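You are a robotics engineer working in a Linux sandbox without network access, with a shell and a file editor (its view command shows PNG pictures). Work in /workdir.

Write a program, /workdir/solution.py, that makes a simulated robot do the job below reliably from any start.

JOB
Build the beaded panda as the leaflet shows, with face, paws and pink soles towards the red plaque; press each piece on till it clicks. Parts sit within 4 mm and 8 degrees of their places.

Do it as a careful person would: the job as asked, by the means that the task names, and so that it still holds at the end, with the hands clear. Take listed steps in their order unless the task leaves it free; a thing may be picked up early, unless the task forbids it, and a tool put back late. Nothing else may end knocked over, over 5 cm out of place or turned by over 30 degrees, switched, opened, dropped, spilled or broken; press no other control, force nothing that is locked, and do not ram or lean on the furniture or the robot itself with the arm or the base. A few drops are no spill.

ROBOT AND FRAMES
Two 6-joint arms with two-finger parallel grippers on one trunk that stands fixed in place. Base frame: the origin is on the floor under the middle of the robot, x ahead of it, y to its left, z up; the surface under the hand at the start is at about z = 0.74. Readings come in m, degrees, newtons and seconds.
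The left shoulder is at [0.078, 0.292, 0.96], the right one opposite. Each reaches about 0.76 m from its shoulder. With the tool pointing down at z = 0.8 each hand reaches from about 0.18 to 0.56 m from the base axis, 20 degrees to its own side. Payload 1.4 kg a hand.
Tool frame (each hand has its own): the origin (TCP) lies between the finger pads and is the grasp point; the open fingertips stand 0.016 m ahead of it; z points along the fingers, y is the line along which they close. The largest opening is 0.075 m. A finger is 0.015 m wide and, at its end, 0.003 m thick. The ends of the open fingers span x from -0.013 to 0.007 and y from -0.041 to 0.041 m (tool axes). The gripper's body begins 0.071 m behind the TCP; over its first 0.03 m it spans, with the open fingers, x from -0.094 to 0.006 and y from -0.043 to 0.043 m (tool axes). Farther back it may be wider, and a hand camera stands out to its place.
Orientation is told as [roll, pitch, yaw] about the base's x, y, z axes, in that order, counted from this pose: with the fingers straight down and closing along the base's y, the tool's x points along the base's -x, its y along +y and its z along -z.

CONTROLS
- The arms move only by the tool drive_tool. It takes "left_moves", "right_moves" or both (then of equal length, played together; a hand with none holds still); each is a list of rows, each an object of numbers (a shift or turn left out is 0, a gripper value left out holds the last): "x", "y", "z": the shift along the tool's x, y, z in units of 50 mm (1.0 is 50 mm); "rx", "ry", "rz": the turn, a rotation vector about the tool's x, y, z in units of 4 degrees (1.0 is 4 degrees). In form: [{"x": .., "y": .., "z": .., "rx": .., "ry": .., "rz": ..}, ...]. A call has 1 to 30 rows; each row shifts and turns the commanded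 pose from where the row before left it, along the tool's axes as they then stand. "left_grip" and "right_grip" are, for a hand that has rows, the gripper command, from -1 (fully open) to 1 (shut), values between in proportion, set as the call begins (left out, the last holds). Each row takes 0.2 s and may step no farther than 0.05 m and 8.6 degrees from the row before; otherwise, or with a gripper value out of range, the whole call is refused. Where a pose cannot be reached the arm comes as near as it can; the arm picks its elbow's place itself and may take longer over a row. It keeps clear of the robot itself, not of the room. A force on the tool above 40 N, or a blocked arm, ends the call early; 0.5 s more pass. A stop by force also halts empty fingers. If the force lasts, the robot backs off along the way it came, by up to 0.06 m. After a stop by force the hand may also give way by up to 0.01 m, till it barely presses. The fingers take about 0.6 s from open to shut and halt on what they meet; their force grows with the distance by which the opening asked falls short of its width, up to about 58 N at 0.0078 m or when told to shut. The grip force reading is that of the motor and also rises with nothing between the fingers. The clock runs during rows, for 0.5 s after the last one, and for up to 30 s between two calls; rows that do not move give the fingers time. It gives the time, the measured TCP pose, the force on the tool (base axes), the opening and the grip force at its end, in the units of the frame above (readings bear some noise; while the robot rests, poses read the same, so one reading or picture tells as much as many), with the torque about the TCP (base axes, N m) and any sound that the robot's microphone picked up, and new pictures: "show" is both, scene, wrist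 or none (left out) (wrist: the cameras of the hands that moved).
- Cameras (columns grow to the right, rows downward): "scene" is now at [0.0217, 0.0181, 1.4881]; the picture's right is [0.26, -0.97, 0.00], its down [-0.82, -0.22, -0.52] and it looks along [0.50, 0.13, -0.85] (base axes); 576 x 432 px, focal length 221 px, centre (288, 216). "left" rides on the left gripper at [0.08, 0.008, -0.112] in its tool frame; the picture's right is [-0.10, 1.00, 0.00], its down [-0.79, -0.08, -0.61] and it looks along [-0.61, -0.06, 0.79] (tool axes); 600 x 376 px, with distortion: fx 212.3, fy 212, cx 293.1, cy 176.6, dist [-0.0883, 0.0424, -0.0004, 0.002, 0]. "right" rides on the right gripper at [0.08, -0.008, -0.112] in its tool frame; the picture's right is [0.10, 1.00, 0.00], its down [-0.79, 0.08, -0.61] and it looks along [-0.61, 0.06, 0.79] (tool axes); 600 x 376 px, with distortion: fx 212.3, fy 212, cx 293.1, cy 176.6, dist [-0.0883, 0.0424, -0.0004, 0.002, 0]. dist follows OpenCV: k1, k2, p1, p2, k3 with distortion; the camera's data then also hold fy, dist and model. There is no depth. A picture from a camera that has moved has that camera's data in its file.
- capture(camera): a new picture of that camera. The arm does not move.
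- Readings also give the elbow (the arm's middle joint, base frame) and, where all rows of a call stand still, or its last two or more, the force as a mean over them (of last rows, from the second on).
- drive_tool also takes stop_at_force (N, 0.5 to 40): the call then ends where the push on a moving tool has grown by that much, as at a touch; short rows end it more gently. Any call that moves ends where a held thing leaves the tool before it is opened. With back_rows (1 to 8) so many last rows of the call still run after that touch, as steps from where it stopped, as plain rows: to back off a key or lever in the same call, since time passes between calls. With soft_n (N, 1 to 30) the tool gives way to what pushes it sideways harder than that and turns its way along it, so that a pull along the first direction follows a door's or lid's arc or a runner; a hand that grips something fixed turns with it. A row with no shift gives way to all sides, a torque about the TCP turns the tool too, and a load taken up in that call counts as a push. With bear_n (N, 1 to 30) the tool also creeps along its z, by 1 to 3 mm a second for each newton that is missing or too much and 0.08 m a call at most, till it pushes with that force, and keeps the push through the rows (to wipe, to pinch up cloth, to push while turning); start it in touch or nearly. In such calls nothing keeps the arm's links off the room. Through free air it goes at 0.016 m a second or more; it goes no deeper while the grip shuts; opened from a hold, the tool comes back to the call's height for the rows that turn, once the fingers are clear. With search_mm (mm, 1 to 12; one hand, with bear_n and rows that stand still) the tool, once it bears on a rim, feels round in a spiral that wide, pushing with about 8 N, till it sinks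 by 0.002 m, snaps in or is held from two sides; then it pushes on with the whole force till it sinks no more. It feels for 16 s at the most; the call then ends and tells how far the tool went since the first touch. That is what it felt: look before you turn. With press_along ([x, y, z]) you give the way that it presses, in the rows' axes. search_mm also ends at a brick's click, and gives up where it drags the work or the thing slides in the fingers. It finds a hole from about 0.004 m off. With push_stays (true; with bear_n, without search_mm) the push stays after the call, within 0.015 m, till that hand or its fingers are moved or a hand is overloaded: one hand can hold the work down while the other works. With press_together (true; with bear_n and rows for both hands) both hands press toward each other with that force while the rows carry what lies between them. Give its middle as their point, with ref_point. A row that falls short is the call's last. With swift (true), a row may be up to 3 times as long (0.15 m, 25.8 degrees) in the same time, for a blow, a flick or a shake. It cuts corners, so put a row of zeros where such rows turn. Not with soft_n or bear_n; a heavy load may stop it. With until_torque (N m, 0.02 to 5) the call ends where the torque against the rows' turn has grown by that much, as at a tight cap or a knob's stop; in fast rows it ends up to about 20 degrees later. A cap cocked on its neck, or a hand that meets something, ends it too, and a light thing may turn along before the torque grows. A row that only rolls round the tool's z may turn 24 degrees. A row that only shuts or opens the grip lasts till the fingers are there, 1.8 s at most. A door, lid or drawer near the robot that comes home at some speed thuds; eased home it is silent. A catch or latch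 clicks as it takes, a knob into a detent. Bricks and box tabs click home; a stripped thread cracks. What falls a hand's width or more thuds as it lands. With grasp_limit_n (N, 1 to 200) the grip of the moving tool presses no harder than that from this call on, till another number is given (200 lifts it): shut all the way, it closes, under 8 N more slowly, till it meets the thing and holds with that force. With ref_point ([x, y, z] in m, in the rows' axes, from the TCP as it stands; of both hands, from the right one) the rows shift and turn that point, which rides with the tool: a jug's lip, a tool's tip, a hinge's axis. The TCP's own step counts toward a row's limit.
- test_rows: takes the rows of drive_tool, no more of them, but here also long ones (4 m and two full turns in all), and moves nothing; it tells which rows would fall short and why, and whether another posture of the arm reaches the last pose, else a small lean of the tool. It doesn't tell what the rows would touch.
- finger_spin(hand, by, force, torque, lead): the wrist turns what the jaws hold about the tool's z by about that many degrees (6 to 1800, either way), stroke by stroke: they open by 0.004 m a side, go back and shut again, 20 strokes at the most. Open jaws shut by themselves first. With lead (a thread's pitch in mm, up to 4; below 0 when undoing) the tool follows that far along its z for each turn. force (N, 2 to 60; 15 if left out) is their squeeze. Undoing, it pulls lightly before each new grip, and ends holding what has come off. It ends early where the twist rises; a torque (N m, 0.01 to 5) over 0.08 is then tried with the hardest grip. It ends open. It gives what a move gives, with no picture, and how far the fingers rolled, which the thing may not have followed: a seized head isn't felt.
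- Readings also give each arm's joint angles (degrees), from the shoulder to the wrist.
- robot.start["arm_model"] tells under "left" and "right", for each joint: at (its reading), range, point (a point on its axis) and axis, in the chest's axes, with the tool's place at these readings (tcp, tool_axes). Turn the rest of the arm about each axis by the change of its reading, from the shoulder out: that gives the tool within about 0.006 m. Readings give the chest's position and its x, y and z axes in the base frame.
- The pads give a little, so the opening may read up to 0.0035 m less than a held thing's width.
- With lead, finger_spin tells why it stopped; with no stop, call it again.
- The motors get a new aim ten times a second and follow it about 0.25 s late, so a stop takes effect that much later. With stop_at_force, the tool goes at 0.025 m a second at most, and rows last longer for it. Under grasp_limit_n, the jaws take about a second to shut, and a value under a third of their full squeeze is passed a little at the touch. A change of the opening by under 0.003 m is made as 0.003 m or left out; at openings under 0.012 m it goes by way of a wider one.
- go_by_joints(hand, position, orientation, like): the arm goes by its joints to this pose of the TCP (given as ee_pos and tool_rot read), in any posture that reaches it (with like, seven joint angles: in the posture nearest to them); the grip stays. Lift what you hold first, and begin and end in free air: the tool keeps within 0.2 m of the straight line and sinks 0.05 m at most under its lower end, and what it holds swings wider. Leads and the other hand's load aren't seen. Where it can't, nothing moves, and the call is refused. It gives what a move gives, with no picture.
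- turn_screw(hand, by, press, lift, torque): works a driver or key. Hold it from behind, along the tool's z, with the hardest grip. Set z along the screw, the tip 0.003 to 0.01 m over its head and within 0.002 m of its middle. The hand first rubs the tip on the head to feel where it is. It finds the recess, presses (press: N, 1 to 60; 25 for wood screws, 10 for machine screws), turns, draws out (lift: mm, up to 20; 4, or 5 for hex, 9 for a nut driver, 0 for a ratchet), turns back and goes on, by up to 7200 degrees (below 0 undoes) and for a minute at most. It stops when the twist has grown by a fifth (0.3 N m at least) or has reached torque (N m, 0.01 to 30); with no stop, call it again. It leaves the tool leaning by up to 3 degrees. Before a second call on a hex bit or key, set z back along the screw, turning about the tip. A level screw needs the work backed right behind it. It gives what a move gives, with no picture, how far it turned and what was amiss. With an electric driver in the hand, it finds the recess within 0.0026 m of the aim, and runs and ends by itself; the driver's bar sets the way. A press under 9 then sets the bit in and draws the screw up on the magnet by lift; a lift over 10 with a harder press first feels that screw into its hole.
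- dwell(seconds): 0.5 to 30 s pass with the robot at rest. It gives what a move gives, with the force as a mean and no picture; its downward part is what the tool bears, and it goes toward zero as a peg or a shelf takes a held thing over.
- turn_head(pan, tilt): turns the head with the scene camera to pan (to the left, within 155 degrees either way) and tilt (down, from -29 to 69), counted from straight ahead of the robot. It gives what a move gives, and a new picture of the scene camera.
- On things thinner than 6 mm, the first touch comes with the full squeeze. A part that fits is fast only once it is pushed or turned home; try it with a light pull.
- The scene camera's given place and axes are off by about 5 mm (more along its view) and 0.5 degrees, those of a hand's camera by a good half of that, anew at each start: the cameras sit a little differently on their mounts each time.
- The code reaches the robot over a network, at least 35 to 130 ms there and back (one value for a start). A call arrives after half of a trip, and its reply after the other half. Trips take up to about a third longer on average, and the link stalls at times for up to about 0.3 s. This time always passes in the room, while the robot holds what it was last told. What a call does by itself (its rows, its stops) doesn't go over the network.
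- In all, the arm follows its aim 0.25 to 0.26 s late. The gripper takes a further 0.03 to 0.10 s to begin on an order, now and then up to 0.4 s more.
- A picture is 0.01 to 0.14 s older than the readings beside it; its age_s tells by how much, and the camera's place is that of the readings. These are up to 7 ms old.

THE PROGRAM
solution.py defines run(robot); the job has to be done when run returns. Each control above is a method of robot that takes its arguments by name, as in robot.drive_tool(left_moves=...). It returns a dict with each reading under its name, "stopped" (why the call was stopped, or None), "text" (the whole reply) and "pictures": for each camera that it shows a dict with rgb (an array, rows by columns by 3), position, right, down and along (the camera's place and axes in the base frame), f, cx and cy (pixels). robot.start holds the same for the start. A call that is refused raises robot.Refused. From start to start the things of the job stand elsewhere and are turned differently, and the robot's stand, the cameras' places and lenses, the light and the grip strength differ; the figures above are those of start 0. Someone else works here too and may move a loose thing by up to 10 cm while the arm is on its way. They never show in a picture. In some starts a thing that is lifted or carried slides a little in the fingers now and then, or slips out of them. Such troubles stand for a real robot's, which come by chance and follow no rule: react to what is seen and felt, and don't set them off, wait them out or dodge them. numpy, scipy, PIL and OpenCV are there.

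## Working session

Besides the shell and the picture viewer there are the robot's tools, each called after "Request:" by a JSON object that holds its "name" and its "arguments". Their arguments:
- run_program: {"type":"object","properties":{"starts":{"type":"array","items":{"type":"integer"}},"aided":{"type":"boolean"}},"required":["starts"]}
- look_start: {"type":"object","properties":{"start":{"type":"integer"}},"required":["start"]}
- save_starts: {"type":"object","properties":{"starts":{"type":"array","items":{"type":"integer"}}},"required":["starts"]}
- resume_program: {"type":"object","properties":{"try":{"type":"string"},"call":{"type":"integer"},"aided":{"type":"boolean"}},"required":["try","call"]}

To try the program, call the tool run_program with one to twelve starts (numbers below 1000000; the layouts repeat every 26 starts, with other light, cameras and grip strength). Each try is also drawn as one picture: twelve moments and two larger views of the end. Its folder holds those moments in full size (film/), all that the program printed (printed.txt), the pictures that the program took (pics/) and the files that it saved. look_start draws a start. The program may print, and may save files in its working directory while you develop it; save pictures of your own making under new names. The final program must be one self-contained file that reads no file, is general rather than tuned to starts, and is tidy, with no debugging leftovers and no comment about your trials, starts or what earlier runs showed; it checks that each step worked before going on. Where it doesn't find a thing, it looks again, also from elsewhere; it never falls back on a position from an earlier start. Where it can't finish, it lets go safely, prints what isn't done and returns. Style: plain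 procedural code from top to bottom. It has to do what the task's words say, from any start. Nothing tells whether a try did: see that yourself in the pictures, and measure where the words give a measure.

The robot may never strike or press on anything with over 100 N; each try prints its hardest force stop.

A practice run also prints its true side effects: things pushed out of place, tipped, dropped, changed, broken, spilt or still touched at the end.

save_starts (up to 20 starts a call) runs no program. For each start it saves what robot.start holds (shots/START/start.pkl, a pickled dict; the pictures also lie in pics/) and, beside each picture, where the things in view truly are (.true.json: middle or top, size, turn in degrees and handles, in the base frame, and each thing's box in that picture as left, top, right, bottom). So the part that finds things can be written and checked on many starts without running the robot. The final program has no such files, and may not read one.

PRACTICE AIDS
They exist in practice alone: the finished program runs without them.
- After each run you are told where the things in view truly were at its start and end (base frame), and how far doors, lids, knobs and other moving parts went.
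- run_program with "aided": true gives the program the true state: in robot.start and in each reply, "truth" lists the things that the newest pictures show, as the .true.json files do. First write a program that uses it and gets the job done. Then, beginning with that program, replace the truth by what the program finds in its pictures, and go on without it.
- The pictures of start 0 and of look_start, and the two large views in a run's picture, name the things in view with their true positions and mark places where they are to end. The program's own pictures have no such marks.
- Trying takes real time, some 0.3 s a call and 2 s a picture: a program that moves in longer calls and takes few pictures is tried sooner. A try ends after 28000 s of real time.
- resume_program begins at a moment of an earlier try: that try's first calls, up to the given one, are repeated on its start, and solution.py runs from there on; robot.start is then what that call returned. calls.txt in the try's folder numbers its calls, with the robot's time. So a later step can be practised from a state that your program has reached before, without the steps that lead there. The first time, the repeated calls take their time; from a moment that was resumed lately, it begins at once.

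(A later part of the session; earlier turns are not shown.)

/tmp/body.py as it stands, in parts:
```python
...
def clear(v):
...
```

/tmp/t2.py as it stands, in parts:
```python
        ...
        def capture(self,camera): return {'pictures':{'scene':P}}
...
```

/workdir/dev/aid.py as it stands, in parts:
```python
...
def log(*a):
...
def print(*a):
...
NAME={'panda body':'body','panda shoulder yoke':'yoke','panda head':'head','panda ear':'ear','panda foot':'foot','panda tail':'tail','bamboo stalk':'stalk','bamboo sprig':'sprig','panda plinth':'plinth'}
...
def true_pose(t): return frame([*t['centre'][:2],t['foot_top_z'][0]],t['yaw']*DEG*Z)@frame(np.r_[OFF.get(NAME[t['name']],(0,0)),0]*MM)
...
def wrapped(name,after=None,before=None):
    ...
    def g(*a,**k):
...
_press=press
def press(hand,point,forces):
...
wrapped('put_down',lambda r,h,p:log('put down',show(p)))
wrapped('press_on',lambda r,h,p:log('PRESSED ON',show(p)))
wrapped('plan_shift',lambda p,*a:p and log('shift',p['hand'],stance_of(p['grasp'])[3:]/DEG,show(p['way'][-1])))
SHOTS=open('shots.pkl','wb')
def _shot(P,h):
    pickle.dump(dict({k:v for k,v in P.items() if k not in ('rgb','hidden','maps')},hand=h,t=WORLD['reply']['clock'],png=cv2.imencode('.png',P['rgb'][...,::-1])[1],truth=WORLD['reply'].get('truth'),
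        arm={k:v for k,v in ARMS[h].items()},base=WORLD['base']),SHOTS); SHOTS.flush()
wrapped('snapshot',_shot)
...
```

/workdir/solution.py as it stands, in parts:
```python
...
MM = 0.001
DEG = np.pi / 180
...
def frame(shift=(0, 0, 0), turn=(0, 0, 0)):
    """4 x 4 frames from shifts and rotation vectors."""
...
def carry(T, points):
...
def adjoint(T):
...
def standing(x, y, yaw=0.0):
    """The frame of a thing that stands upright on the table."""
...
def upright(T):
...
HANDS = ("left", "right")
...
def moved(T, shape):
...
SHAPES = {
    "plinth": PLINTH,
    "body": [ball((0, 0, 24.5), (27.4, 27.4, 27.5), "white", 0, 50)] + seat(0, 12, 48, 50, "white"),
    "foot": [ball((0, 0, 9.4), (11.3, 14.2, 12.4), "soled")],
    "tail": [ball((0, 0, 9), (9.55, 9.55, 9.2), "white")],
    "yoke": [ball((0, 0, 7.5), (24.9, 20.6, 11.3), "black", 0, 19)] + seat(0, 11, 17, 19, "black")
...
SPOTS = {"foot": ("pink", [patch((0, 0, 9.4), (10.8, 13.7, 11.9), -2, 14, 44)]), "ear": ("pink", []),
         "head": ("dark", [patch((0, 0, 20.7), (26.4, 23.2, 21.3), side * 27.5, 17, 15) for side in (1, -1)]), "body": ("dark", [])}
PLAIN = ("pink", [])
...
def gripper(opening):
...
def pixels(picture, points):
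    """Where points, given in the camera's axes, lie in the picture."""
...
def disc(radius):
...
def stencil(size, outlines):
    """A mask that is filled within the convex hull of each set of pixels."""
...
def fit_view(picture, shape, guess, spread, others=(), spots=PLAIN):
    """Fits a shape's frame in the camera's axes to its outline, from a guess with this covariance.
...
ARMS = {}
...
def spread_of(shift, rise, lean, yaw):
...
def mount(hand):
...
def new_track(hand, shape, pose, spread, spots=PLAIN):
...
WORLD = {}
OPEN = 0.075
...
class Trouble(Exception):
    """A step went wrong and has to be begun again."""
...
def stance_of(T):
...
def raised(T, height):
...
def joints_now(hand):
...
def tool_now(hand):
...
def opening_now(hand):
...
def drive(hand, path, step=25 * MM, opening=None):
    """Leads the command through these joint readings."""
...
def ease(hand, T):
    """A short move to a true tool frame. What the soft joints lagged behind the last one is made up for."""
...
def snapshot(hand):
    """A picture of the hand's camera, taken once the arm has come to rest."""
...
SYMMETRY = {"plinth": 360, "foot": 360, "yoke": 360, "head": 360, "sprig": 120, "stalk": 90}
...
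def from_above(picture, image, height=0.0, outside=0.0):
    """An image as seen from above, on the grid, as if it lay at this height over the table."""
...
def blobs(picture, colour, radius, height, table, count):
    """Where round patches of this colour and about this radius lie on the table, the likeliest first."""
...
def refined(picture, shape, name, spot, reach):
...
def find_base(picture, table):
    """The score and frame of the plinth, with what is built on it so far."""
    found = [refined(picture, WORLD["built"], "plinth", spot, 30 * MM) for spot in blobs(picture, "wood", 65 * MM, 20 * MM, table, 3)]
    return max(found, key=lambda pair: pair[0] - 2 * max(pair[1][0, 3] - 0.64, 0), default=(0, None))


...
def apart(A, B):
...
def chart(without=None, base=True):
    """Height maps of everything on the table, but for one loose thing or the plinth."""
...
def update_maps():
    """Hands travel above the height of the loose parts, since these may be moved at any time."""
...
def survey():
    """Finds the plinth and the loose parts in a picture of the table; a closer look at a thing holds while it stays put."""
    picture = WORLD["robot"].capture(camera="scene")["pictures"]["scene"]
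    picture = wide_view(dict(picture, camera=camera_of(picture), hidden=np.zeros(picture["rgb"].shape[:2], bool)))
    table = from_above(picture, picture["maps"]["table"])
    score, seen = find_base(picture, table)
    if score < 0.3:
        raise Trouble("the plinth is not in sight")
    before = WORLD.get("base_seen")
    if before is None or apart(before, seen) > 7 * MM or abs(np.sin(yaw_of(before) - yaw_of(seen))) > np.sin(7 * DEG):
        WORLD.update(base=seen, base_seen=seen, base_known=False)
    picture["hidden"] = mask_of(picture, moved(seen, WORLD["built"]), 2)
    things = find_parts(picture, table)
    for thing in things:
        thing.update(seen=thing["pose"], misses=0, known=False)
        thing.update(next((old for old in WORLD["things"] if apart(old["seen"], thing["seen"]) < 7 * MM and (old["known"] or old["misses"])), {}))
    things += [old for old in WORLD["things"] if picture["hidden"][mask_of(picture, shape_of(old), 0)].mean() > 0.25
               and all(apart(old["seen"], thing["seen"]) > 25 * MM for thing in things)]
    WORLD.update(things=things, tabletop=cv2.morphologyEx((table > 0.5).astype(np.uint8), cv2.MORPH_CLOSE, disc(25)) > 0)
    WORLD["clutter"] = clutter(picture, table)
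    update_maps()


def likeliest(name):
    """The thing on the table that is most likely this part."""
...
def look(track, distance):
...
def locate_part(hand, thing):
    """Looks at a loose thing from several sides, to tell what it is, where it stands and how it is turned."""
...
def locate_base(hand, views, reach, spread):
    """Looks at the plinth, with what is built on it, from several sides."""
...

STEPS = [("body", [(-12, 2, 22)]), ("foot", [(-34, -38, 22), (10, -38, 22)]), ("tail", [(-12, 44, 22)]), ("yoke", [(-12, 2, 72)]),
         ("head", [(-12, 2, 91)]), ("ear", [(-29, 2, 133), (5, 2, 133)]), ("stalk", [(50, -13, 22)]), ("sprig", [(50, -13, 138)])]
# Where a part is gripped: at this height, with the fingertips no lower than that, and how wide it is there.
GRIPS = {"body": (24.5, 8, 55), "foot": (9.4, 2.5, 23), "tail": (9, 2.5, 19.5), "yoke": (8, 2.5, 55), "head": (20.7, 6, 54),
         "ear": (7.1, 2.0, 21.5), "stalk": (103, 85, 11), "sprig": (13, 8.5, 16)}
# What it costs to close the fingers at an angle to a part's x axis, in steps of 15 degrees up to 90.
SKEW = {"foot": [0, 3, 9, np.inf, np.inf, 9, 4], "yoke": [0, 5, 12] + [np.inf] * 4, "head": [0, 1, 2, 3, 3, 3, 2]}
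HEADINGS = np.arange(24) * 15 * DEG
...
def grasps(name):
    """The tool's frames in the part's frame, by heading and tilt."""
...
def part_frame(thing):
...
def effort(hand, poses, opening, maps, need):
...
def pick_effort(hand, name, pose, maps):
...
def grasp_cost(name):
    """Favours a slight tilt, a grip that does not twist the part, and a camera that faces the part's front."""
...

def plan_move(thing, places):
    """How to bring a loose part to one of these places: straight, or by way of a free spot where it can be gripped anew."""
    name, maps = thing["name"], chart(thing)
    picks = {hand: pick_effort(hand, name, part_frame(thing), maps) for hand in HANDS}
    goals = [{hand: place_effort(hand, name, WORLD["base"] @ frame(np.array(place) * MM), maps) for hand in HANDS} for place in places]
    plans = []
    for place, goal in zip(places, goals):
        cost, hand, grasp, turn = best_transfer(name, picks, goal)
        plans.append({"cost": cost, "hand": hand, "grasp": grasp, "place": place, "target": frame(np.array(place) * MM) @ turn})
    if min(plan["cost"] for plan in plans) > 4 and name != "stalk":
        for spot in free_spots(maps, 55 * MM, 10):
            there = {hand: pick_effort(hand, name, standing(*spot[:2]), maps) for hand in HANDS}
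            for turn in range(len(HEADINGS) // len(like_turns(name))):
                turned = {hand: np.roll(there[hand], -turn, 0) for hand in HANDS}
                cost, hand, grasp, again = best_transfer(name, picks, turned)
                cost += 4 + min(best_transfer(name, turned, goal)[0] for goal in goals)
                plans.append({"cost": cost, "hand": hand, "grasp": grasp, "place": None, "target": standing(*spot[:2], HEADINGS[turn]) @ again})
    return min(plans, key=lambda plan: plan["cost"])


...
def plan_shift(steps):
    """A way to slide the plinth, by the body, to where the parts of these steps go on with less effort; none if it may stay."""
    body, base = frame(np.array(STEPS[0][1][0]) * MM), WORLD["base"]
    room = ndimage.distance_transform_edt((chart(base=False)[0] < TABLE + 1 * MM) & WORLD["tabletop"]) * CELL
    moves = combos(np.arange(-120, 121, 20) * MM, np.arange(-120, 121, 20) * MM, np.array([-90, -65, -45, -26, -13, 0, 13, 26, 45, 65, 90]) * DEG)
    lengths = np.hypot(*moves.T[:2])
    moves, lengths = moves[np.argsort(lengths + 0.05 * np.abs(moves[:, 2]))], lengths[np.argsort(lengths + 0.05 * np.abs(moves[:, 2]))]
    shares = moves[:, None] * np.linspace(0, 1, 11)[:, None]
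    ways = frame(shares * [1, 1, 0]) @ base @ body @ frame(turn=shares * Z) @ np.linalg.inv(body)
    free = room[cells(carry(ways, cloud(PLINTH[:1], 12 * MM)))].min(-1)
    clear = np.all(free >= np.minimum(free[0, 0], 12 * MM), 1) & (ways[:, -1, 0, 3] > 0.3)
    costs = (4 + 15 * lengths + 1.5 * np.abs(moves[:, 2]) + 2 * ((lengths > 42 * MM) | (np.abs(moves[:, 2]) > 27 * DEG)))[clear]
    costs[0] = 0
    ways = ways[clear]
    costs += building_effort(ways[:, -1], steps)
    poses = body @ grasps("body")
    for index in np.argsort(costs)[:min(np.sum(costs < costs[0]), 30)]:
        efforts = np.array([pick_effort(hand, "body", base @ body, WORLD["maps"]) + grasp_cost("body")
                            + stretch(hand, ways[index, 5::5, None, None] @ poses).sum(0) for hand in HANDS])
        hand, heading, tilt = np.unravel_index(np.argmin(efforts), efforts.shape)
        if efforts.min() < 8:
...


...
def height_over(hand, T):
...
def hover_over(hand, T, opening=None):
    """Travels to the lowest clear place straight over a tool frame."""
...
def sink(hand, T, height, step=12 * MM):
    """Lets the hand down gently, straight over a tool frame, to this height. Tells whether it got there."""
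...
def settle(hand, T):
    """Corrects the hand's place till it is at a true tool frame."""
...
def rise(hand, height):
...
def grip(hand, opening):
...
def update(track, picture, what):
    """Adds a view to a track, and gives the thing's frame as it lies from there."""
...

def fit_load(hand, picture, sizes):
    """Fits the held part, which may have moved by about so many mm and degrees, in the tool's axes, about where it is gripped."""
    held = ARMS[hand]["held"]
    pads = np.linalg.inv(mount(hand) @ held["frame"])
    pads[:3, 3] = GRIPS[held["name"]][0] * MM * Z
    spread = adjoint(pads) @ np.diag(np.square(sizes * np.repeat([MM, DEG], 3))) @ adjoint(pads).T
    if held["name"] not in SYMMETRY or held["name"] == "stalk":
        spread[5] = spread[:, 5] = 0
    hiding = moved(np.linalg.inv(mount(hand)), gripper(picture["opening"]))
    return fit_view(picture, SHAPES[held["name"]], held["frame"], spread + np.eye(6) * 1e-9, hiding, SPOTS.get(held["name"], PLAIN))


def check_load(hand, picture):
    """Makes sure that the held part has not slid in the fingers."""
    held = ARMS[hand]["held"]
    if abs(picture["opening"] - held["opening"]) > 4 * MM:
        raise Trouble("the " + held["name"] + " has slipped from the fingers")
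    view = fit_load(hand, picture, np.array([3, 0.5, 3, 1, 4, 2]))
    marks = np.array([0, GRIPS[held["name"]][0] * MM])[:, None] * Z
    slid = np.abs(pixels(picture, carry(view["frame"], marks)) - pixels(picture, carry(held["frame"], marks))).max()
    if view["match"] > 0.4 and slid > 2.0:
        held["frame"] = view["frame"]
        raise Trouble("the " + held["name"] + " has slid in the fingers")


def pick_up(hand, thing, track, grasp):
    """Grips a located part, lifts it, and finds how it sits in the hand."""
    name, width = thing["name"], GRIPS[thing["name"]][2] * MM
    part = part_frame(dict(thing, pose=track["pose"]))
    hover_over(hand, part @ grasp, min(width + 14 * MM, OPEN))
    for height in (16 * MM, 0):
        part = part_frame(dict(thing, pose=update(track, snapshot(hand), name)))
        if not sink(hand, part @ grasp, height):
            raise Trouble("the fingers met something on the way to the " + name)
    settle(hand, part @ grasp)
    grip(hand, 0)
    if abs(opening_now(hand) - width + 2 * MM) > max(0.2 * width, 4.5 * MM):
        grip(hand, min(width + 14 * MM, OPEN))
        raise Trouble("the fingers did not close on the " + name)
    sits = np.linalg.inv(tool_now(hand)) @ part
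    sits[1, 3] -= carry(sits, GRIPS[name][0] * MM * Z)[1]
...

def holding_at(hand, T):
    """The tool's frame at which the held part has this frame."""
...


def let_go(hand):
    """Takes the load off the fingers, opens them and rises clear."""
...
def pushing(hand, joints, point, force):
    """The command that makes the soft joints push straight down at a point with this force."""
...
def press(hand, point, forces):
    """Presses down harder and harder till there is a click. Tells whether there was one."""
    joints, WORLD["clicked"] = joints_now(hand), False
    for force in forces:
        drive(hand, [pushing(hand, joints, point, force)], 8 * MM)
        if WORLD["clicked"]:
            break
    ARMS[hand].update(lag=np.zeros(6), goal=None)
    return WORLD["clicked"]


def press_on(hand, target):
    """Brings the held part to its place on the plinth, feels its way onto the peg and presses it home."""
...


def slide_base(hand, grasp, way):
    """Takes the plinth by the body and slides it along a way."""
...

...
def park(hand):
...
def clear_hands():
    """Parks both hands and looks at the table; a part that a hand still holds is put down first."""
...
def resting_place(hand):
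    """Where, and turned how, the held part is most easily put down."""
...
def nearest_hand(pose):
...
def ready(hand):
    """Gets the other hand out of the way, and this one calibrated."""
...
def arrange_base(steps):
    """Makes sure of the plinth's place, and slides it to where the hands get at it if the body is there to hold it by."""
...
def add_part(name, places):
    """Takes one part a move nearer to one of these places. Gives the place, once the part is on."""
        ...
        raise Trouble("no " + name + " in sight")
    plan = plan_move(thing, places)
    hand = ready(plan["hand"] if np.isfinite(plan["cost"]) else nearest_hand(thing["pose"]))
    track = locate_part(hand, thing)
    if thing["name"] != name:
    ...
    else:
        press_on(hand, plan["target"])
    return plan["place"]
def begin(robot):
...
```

```bash
cd /workdir; python - <<'E'
def sub(f,old,new,cnt=1):
    s=open(f).read(); assert old in s,(f,old); open(f,'w').write(s.replace(old,new) if cnt==0 else s.replace(old,new,cnt))
def between(f,a,b,new):
    s=open(f).read(); i=s.index(a); j=s.index(b,i) if b else len(s); open(f,'w').write(s[:i]+new+s[j:])
open('dev/ed.py','w').write('''def sub(f,old,new,cnt=1):
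    f='/workdir/src/'+[g for g in __import__('os').listdir('/workdir/src') if g.startswith(f)][0] if f[0].isdigit() else f
    s=open(f).read(); assert old in s,(f,old); open(f,'w').write(s.replace(old,new) if cnt==0 else s.replace(old,new,cnt))
def cut(f,a,b,new):
    f='/workdir/src/'+[g for g in __import__('os').listdir('/workdir/src') if g.startswith(f)][0] if f[0].isdigit() else f
    s=open(f).read(); i=s.index(a); j=s.index(b,i) if b else len(s); open(f,'w').write(s[:i]+new+s[j:])
''')
exec(open('dev/ed.py').read())
sub('60','''    found = [refined(picture, WORLD["built"], "plinth", spot, 30 * MM) for spot in blobs(picture, "wood", 65 * MM, 20 * MM, table, 3)]
''','''    spots = list(blobs(picture, "wood", 65 * MM, 20 * MM, table, 3)) + [WORLD[key][:3, 3] for key in ("base",) if key in WORLD]
    found = [refined(picture, WORLD["built"], "plinth", spot, 60 * MM) for spot in spots]
''')
sub('60','''    WORLD.update(things=things, tabletop=cv2.morphologyEx((table > 0.5).astype(np.uint8), cv2.MORPH_CLOSE, disc(25)) > 0)
''','''    tabletop = (table > 0.5) | (from_above(picture, picture["hidden"]) > 0.5)
    WORLD.update(things=things, tabletop=cv2.morphologyEx(tabletop.astype(np.uint8), cv2.MORPH_CLOSE, disc(25)) > 0)
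''')
sub('75','(-12, 2, 72)]','(-12, 2, 72.5)]'); sub('75','(-12, 2, 91)','(-12, 2, 91.7)'); sub('75','(-29, 2, 133), (5, 2, 133)','(-29, 2, 133.7), (5, 2, 133.7)')
sub('75','"head": [0, 1, 2, 3, 3, 3, 2]','"head": [0, 1, 2, 3, 5, np.inf, np.inf]')
sub('75','''    clear = np.all(free >= np.minimum(free[0, 0], 12 * MM), 1) & (ways[:, -1, 0, 3] > 0.3)
''','''    clear = np.all(free >= np.clip(free[0, 0], 4 * MM, 12 * MM), 1) & (free[:, -1] >= min(free[0, 0], 26 * MM)) & (ways[:, -1, 0, 3] > 0.3)
    clear[0] = True
''')
cut('80','def fit_load','def holding_at','''def fit_load(hand, picture, sizes):
    """Fits the held part, which may have moved by about so many mm and degrees: ahead, aside and up from where it is gripped."""
    held = ARMS[hand]["held"]
    part = tool_now(hand) @ mount(hand) @ held["frame"]
    pads = np.linalg.inv(part) @ frame(carry(part, GRIPS[held["name"]][0] * MM * Z), stance_of(tool_now(hand))[3] * Z)
    spread = adjoint(pads) @ np.diag(np.square(sizes * np.repeat([MM, DEG], 3))) @ adjoint(pads).T
    if held["name"] not in SYMMETRY or held["name"] == "stalk":
        spread[5] = spread[:, 5] = 0
    hiding = moved(np.linalg.inv(mount(hand)), gripper(picture["opening"]))
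    return fit_view(picture, SHAPES[held["name"]], held["frame"], spread + np.eye(6) * 1e-9, hiding, SPOTS.get(held["name"], PLAIN))


def grain(picture):
    """The fine detail of a picture, evened out for light and shade."""
    light = np.log(picture["rgb"].astype(np.float32).mean(-1) + 12)
    fine = cv2.GaussianBlur(light, (0, 0), 0.8) - cv2.GaussianBlur(light, (0, 0), 3)
    return fine / np.sqrt(cv2.GaussianBlur(fine * fine, (0, 0), 5) + 0.03 ** 2)


def same_beads(held, picture):
    """Whether the held part's beads lie where they lay in the last picture of it."""
    before = held["picture"]
    mask = stencil(before["hidden"].shape, [pixels(before, piece) for piece, _ in moved(held["frame"], SHAPES[held["name"]])])
    mask = (cv2.dilate(mask, disc(2)) > cv2.dilate(before["hidden"].astype(np.uint8), disc(2))).astype(np.float32)
    x, y, width, height = cv2.boundingRect(mask.astype(np.uint8))
    mask, old, new = mask[y:y + height, x:x + width], grain(before)[y:y + height, x:x + width], np.pad(grain(picture), 8)[y:y + height + 16, x:x + width + 16]
    alike = cv2.matchTemplate(new, old * mask, cv2.TM_CCORR) / np.sqrt(cv2.matchTemplate(new * new, mask, cv2.TM_CCORR) * np.sum(old * old * mask))
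    return alike[7:10, 7:10].max() > max(0.38, alike.max() - 0.1)


def check_load(hand, picture):
    """Makes sure that the held part has not slid in the fingers; if it has, finds how it sits now."""
    held = ARMS[hand]["held"]
    if abs(picture["opening"] - held["opening"]) > 4 * MM:
        raise Trouble("the " + held["name"] + " has slipped from the fingers")
    if not same_beads(held, picture):
        start, views = held["frame"], []
        for drop in np.arange(-8, 17, 4) * MM:
            held["frame"] = start @ frame(-drop * Z)
            views.append(fit_load(hand, picture, np.array([1.5, 0.5, 2, 1, 4, 2])))
            views[-1]["match"] -= 10 * abs(drop)
        held["frame"] = max(views, key=lambda view: view["match"])["frame"]
        marks = np.array([0, GRIPS[held["name"]][0] * MM])[:, None] * Z
        if np.abs(pixels(picture, carry(start, marks)) - pixels(picture, carry(held["frame"], marks))).max() > 3:
            held["picture"] = picture
            raise Trouble("the " + held["name"] + " has slid in the fingers")
    held["picture"] = picture


def pick_up(hand, thing, track, grasp):
    """Grips a located part, lifts it, and finds how it sits in the hand."""
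    name, width = thing["name"], GRIPS[thing["name"]][2] * MM
    part = part_frame(dict(thing, pose=track["pose"]))
    hover_over(hand, part @ grasp, min(width + 14 * MM, OPEN))
    for height in (16 * MM, 0):
        part = part_frame(dict(thing, pose=update(track, snapshot(hand), name)))
        if not sink(hand, part @ grasp, height):
            raise Trouble("the fingers met something on the way to the " + name)
    settle(hand, part @ grasp)
    grip(hand, 0)
    if abs(opening_now(hand) - width + 2 * MM) > max(0.2 * width, 4.5 * MM):
        grip(hand, min(width + 14 * MM, OPEN))
        raise Trouble("the fingers did not close on the " + name)
    picture = snapshot(hand)
    sits = np.linalg.inv(tool_now(hand)) @ part
    sits[1, 3] -= carry(sits, GRIPS[name][0] * MM * Z)[1]
    held = ARMS[hand]["held"] = {"name": name, "frame": np.linalg.inv(mount(hand)) @ sits, "opening": opening_now(hand), "picture": picture}
    WORLD["things"] = [other for other in WORLD["things"] if other is not thing] + [dict(thing, name="holder")] * (name == "stalk")
    update_maps()
    rise(hand, 45 * MM)
    picture = snapshot(hand)
    held["frame"] = fit_load(hand, picture, np.array([1.5, 0.7, 0.8, 1, 1, 4]))["frame"]
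    check_load(hand, picture)


''')
cut('80','def press_on','def slide_base','''def press_on(hand, track, target):
    """Brings the held part to its place on the tracked plinth, feels its way onto the peg and presses it home."""
    name = ARMS[hand]["held"]["name"]
    mouth = (12 if name == "stalk" else 8) * MM
    hover_over(hand, holding_at(hand, track["pose"] @ target))
    for height in (mouth + 10 * MM, mouth + 4 * MM):
        picture = snapshot(hand)
        check_load(hand, picture)
        place = update(track, picture, "plinth") @ target
        sink(hand, holding_at(hand, place), height, 8 * MM)
    heading, missed = stance_of(tool_now(hand))[3], mouth + 4 * MM
    for ahead, aside in [(0, 0), (2.5, 0), (-2.5, 0), (0, 2.5), (0, -2.5), (4.5, 2), (-4.5, -2), (4.5, -2), (-4.5, 2)]:
        T = frame(carry(frame(turn=heading * Z), np.array([ahead, aside, 0]) * MM)) @ holding_at(hand, place)
        settle(hand, raised(T, mouth + 3 * MM))
        sink(hand, T, -2 * MM, 2 * MM)
        level = height_over(hand, T)
        if press(hand, place[:3, 3], [5, 12, 18, 23, 28, 33] if level < missed - 1 * MM else []):
            WORLD["built"] = WORLD["built"] + moved(target, SHAPES[name])
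            let_go(hand)
            return update_maps()
        missed = min(missed, level + (level > missed - 1 * MM))
        drive(hand, [joints_now(hand)], 15 * MM)
        ease(hand, raised(T, mouth + 4 * MM))
        check_load(hand, snapshot(hand))
    raise Trouble("the " + name + " does not go on")


''')
sub('80','''        missed = min(missed, level + (level > missed - 1 * MM))
''','''        missed = level if level < missed - 1 * MM else missed
''')
sub('80','''    joints, WORLD["clicked"] = joints_now(hand), False
    for force in forces:
        drive(hand, [pushing(hand, joints, point, force)], 8 * MM)
        if WORLD["clicked"]:
            break
''','''    joints = joints_now(hand)
    for force in forces:
        if not WORLD["clicked"]:
            drive(hand, [pushing(hand, joints, point, force)], 8 * MM)
''')
sub('80','''    heading, missed = stance_of''','''    WORLD["clicked"] = False
    heading, missed = stance_of''')
sub('90','''    plan = plan_move(thing, places)
    hand = ready(plan["hand"] if np.isfinite(plan["cost"]) else nearest_hand(thing["pose"]))
''','''    plan = plan_move(dict(thing, name=name), places, thing)
    hand = ready(plan["hand"] if np.isfinite(plan["cost"]) else nearest_hand(thing["pose"]))
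    base = locate_base(hand, 2, 20 * MM, spread_of(3, 1, 0.2, 2))[0]
''')
sub('90','''    plan = plan_move(thing, places)
    if not np''','''    plan = plan_move(thing, places, thing)
    if not np''')
sub('90','press_on(hand, plan["target"])','press_on(hand, base, plan["target"])')
sub('75','def plan_move(thing, places):','def plan_move(thing, places, without):')
sub('75','name, maps = thing["name"], chart(thing)','name, maps = thing["name"], chart(without)')
sub('dev/aid.py',"lambda r,h,p:log('PRESSED ON'","lambda r,h,tr,p:log('PRESSED ON'")
sub('dev/aid.py',"arm={k:v for k,v in ARMS[h].items()}","arm=dict(ARMS[h],held=ARMS[h]['held'] and dict(ARMS[h]['held'],picture=None))")
sub('dev/aid.py',"SHOTS=open","wrapped('same_beads',lambda r,*a:r or log('   beads differ'))\nSHOTS=open")
E
cat > dev/e3.py <<'E'


import os
START=int(os.getcwd().split('start')[-1])
def truth_of(name,xy):
    r=WORLD['robot'].capture(camera='scene'); c=[t for t in r['truth']+WORLD['reply'].get('truth',[]) if NAME.get(t['name'])==name]
    return min(c,key=lambda t:np.hypot(t['centre'][0]-xy[0],t['centre'][1]-xy[1])) if c else None
def tn(name,T):
    c=[t for t in WORLD['reply'].get('truth',[]) if NAME.get(t['name'])==name]
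    return min(c,key=lambda t:apart(true_pose(t),T)) if c else None
def yoke_test():
    clear_hands(); thing=likeliest('yoke'); hand=ready('right' if START==0 else 'left')
    hd=6 if START in (19,8) else 18
    combos_=[(t,dy,dz) for dz in (0,-3) for dy in (0,3) for t in ((0,10,20,30) if hd==6 else (10,20,30,40))]
    for t,dy,dz in combos_:
        try:
            thing=likeliest('yoke'); 
            grasp=frame(np.array([0,dy,dz])*MM)@grasps('yoke')[hd,(t+30)//10]
            if not np.isfinite(effort(hand,(thing['pose']@grasp)[None],0.069,chart(thing),0 if dz else 1)).all(): log('Y skip',t); continue
            track=locate_part(hand,thing); part=track['pose']
            hover_over(hand,part@grasp,0.069)
            for height in (16*MM,0):
                part=update(track,snapshot(hand),'yoke'); sink(hand,part@grasp,height)
            settle(hand,part@grasp); snapshot(hand); A=tn('yoke',part); off=(tool_now(hand)-part@grasp)[:3,3]*1e3; F=WORLD['reply'][hand+'_ft_force']; T0=tool_now(hand)
            grip(hand,0); P0=snapshot(hand); B=tn('yoke',part); T1=tool_now(hand)
            d=between(true_pose(A),true_pose(B))
            sits=np.linalg.inv(tool_now(hand))@part
            held=ARMS[hand]['held']={'name':'yoke','frame':np.linalg.inv(mount(hand))@sits,'opening':opening_now(hand),'picture':P0}
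            rise(hand,20*MM); P1=snapshot(hand); C=tn('yoke',part); T2=tool_now(hand)
            log('Y hd',hd*15,'tilt',t,'dy',dy,'dz',dz,'off',off,'F',F,'w %.1f'%(P0['opening']*1e3),'closing moved',d[:3]*1e3,'yaw %.0f'%(d[5]/DEG),'tilt',B['tilt'],'tool moved',(T1-T0)[:3,3]*1e3,'lifted: tilt',C['tilt'],'z',round((C['centre'][2]-B['centre'][2]-(T2-T1)[2,3])*1e3,1),'same',same_beads(held,P1),'w %.1f'%(P1['opening']*1e3))
            sink(hand,T1,-6*MM,3*MM); WORLD['clicked']=False; _press(hand,part[:3,3],[10,20,28]); P2=snapshot(hand); log('Y    pressed: same',same_beads(held,P2),'w %.1f'%(P2['opening']*1e3),'tilt',tn('yoke',part)['tilt'])
            let_go(hand); thing['pose']=upright(part)
        except Trouble as e:
            log('Y trouble',e); ARMS[hand]['held']=None; clear_hands()
def drop_test(names):
    for k,name in enumerate(names):
        for rep in range(3):
            try:
                clear_hands(); thing=likeliest(name)
                if thing is None: break
                picks={h:pick_effort(h,name,part_frame(thing),chart(thing))+grasp_cost(name) for h in HANDS}
                hand=ready(min(HANDS,key=lambda h:picks[h].min()+1.5*(not ARMS[h]['calibrated'])))
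                track=locate_part(hand,thing)
                if thing['name']!=name: continue
                c=pick_effort(hand,name,part_frame(thing),chart(thing))+grasp_cost(name)
                if not np.isfinite(c.min()): break
                pick_up(hand,thing,track,grasps(name).reshape(-1,4,4)[np.argmin(c)])
                pose=resting_place(hand); h=(30,60,110)[rep]*MM; T=holding_at(hand,pose)
                hover_over(hand,T); sink(hand,T,h,30*MM)
                ARMS[hand]['held']=None; grip(hand,OPEN); WORLD['robot'].dwell(seconds=4); park(hand)
                t=truth_of(name,pose[:2,3]); log('DROP',name,h,t and (t['tilt'],t['centre'],'dist %.0f'%(1e3*np.hypot(*(t['centre'][:2]-pose[:2,3])))))
                if t is None: break
                if t['tilt']>5:
                    survey()
                    if t['centre'][2]<0.7: break
                    c=np.array(t['centre']); hand=ready(nearest_hand(frame(c)))
                    r=0.06 if name=='stalk' else 0.025
                    WORLD['things'].append(dict(name='body',pose=standing(*c[:2]),seen=standing(*c[:2]),known=False,misses=9,scores={'body':0})); update_maps()
                    tr=new_track(hand,moved(frame(-GRIPS[name][0]*MM*Z*(name!='stalk')*0),SHAPES['tail']),standing(*c[:2]),spread_of(6,6,10,10))
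                    for v in range(5):
                        P=look(tr,0.19 if name=='stalk' else 0.13); tr['views'].append({'joints':P['joints']}); log('TOPPLED',name,t['centre'])
                    break
            except Trouble as e: print(e)
def run(robot):
    try:
        begin(robot)
        if START in (0,17,19,8): yoke_test()
        else:
            names=['ear','tail','foot','yoke','sprig','head','body','stalk']
            if START in (2,3,4,5):
                for name,places in STEPS[6:]:
                    for _ in range(4):
                        try:
                            clear_hands()
                            if arrange_base([(name,places)]) and add_part(name,places): break
                        except Trouble as e: print(e)
                names=['head','body','ear','tail','foot']
            else: names=names[START%4*2:]+names[:START%4*2]; names=names[:6]
            drop_test(names)
        clear_hands()
    except Exception: log(traceback.format_exc())
E
cat src/*.py dev/aid.py dev/e3.py > solution.py; python -c "import ast;ast.parse(open('solution.py').read())"
```

```text
(no output)
```

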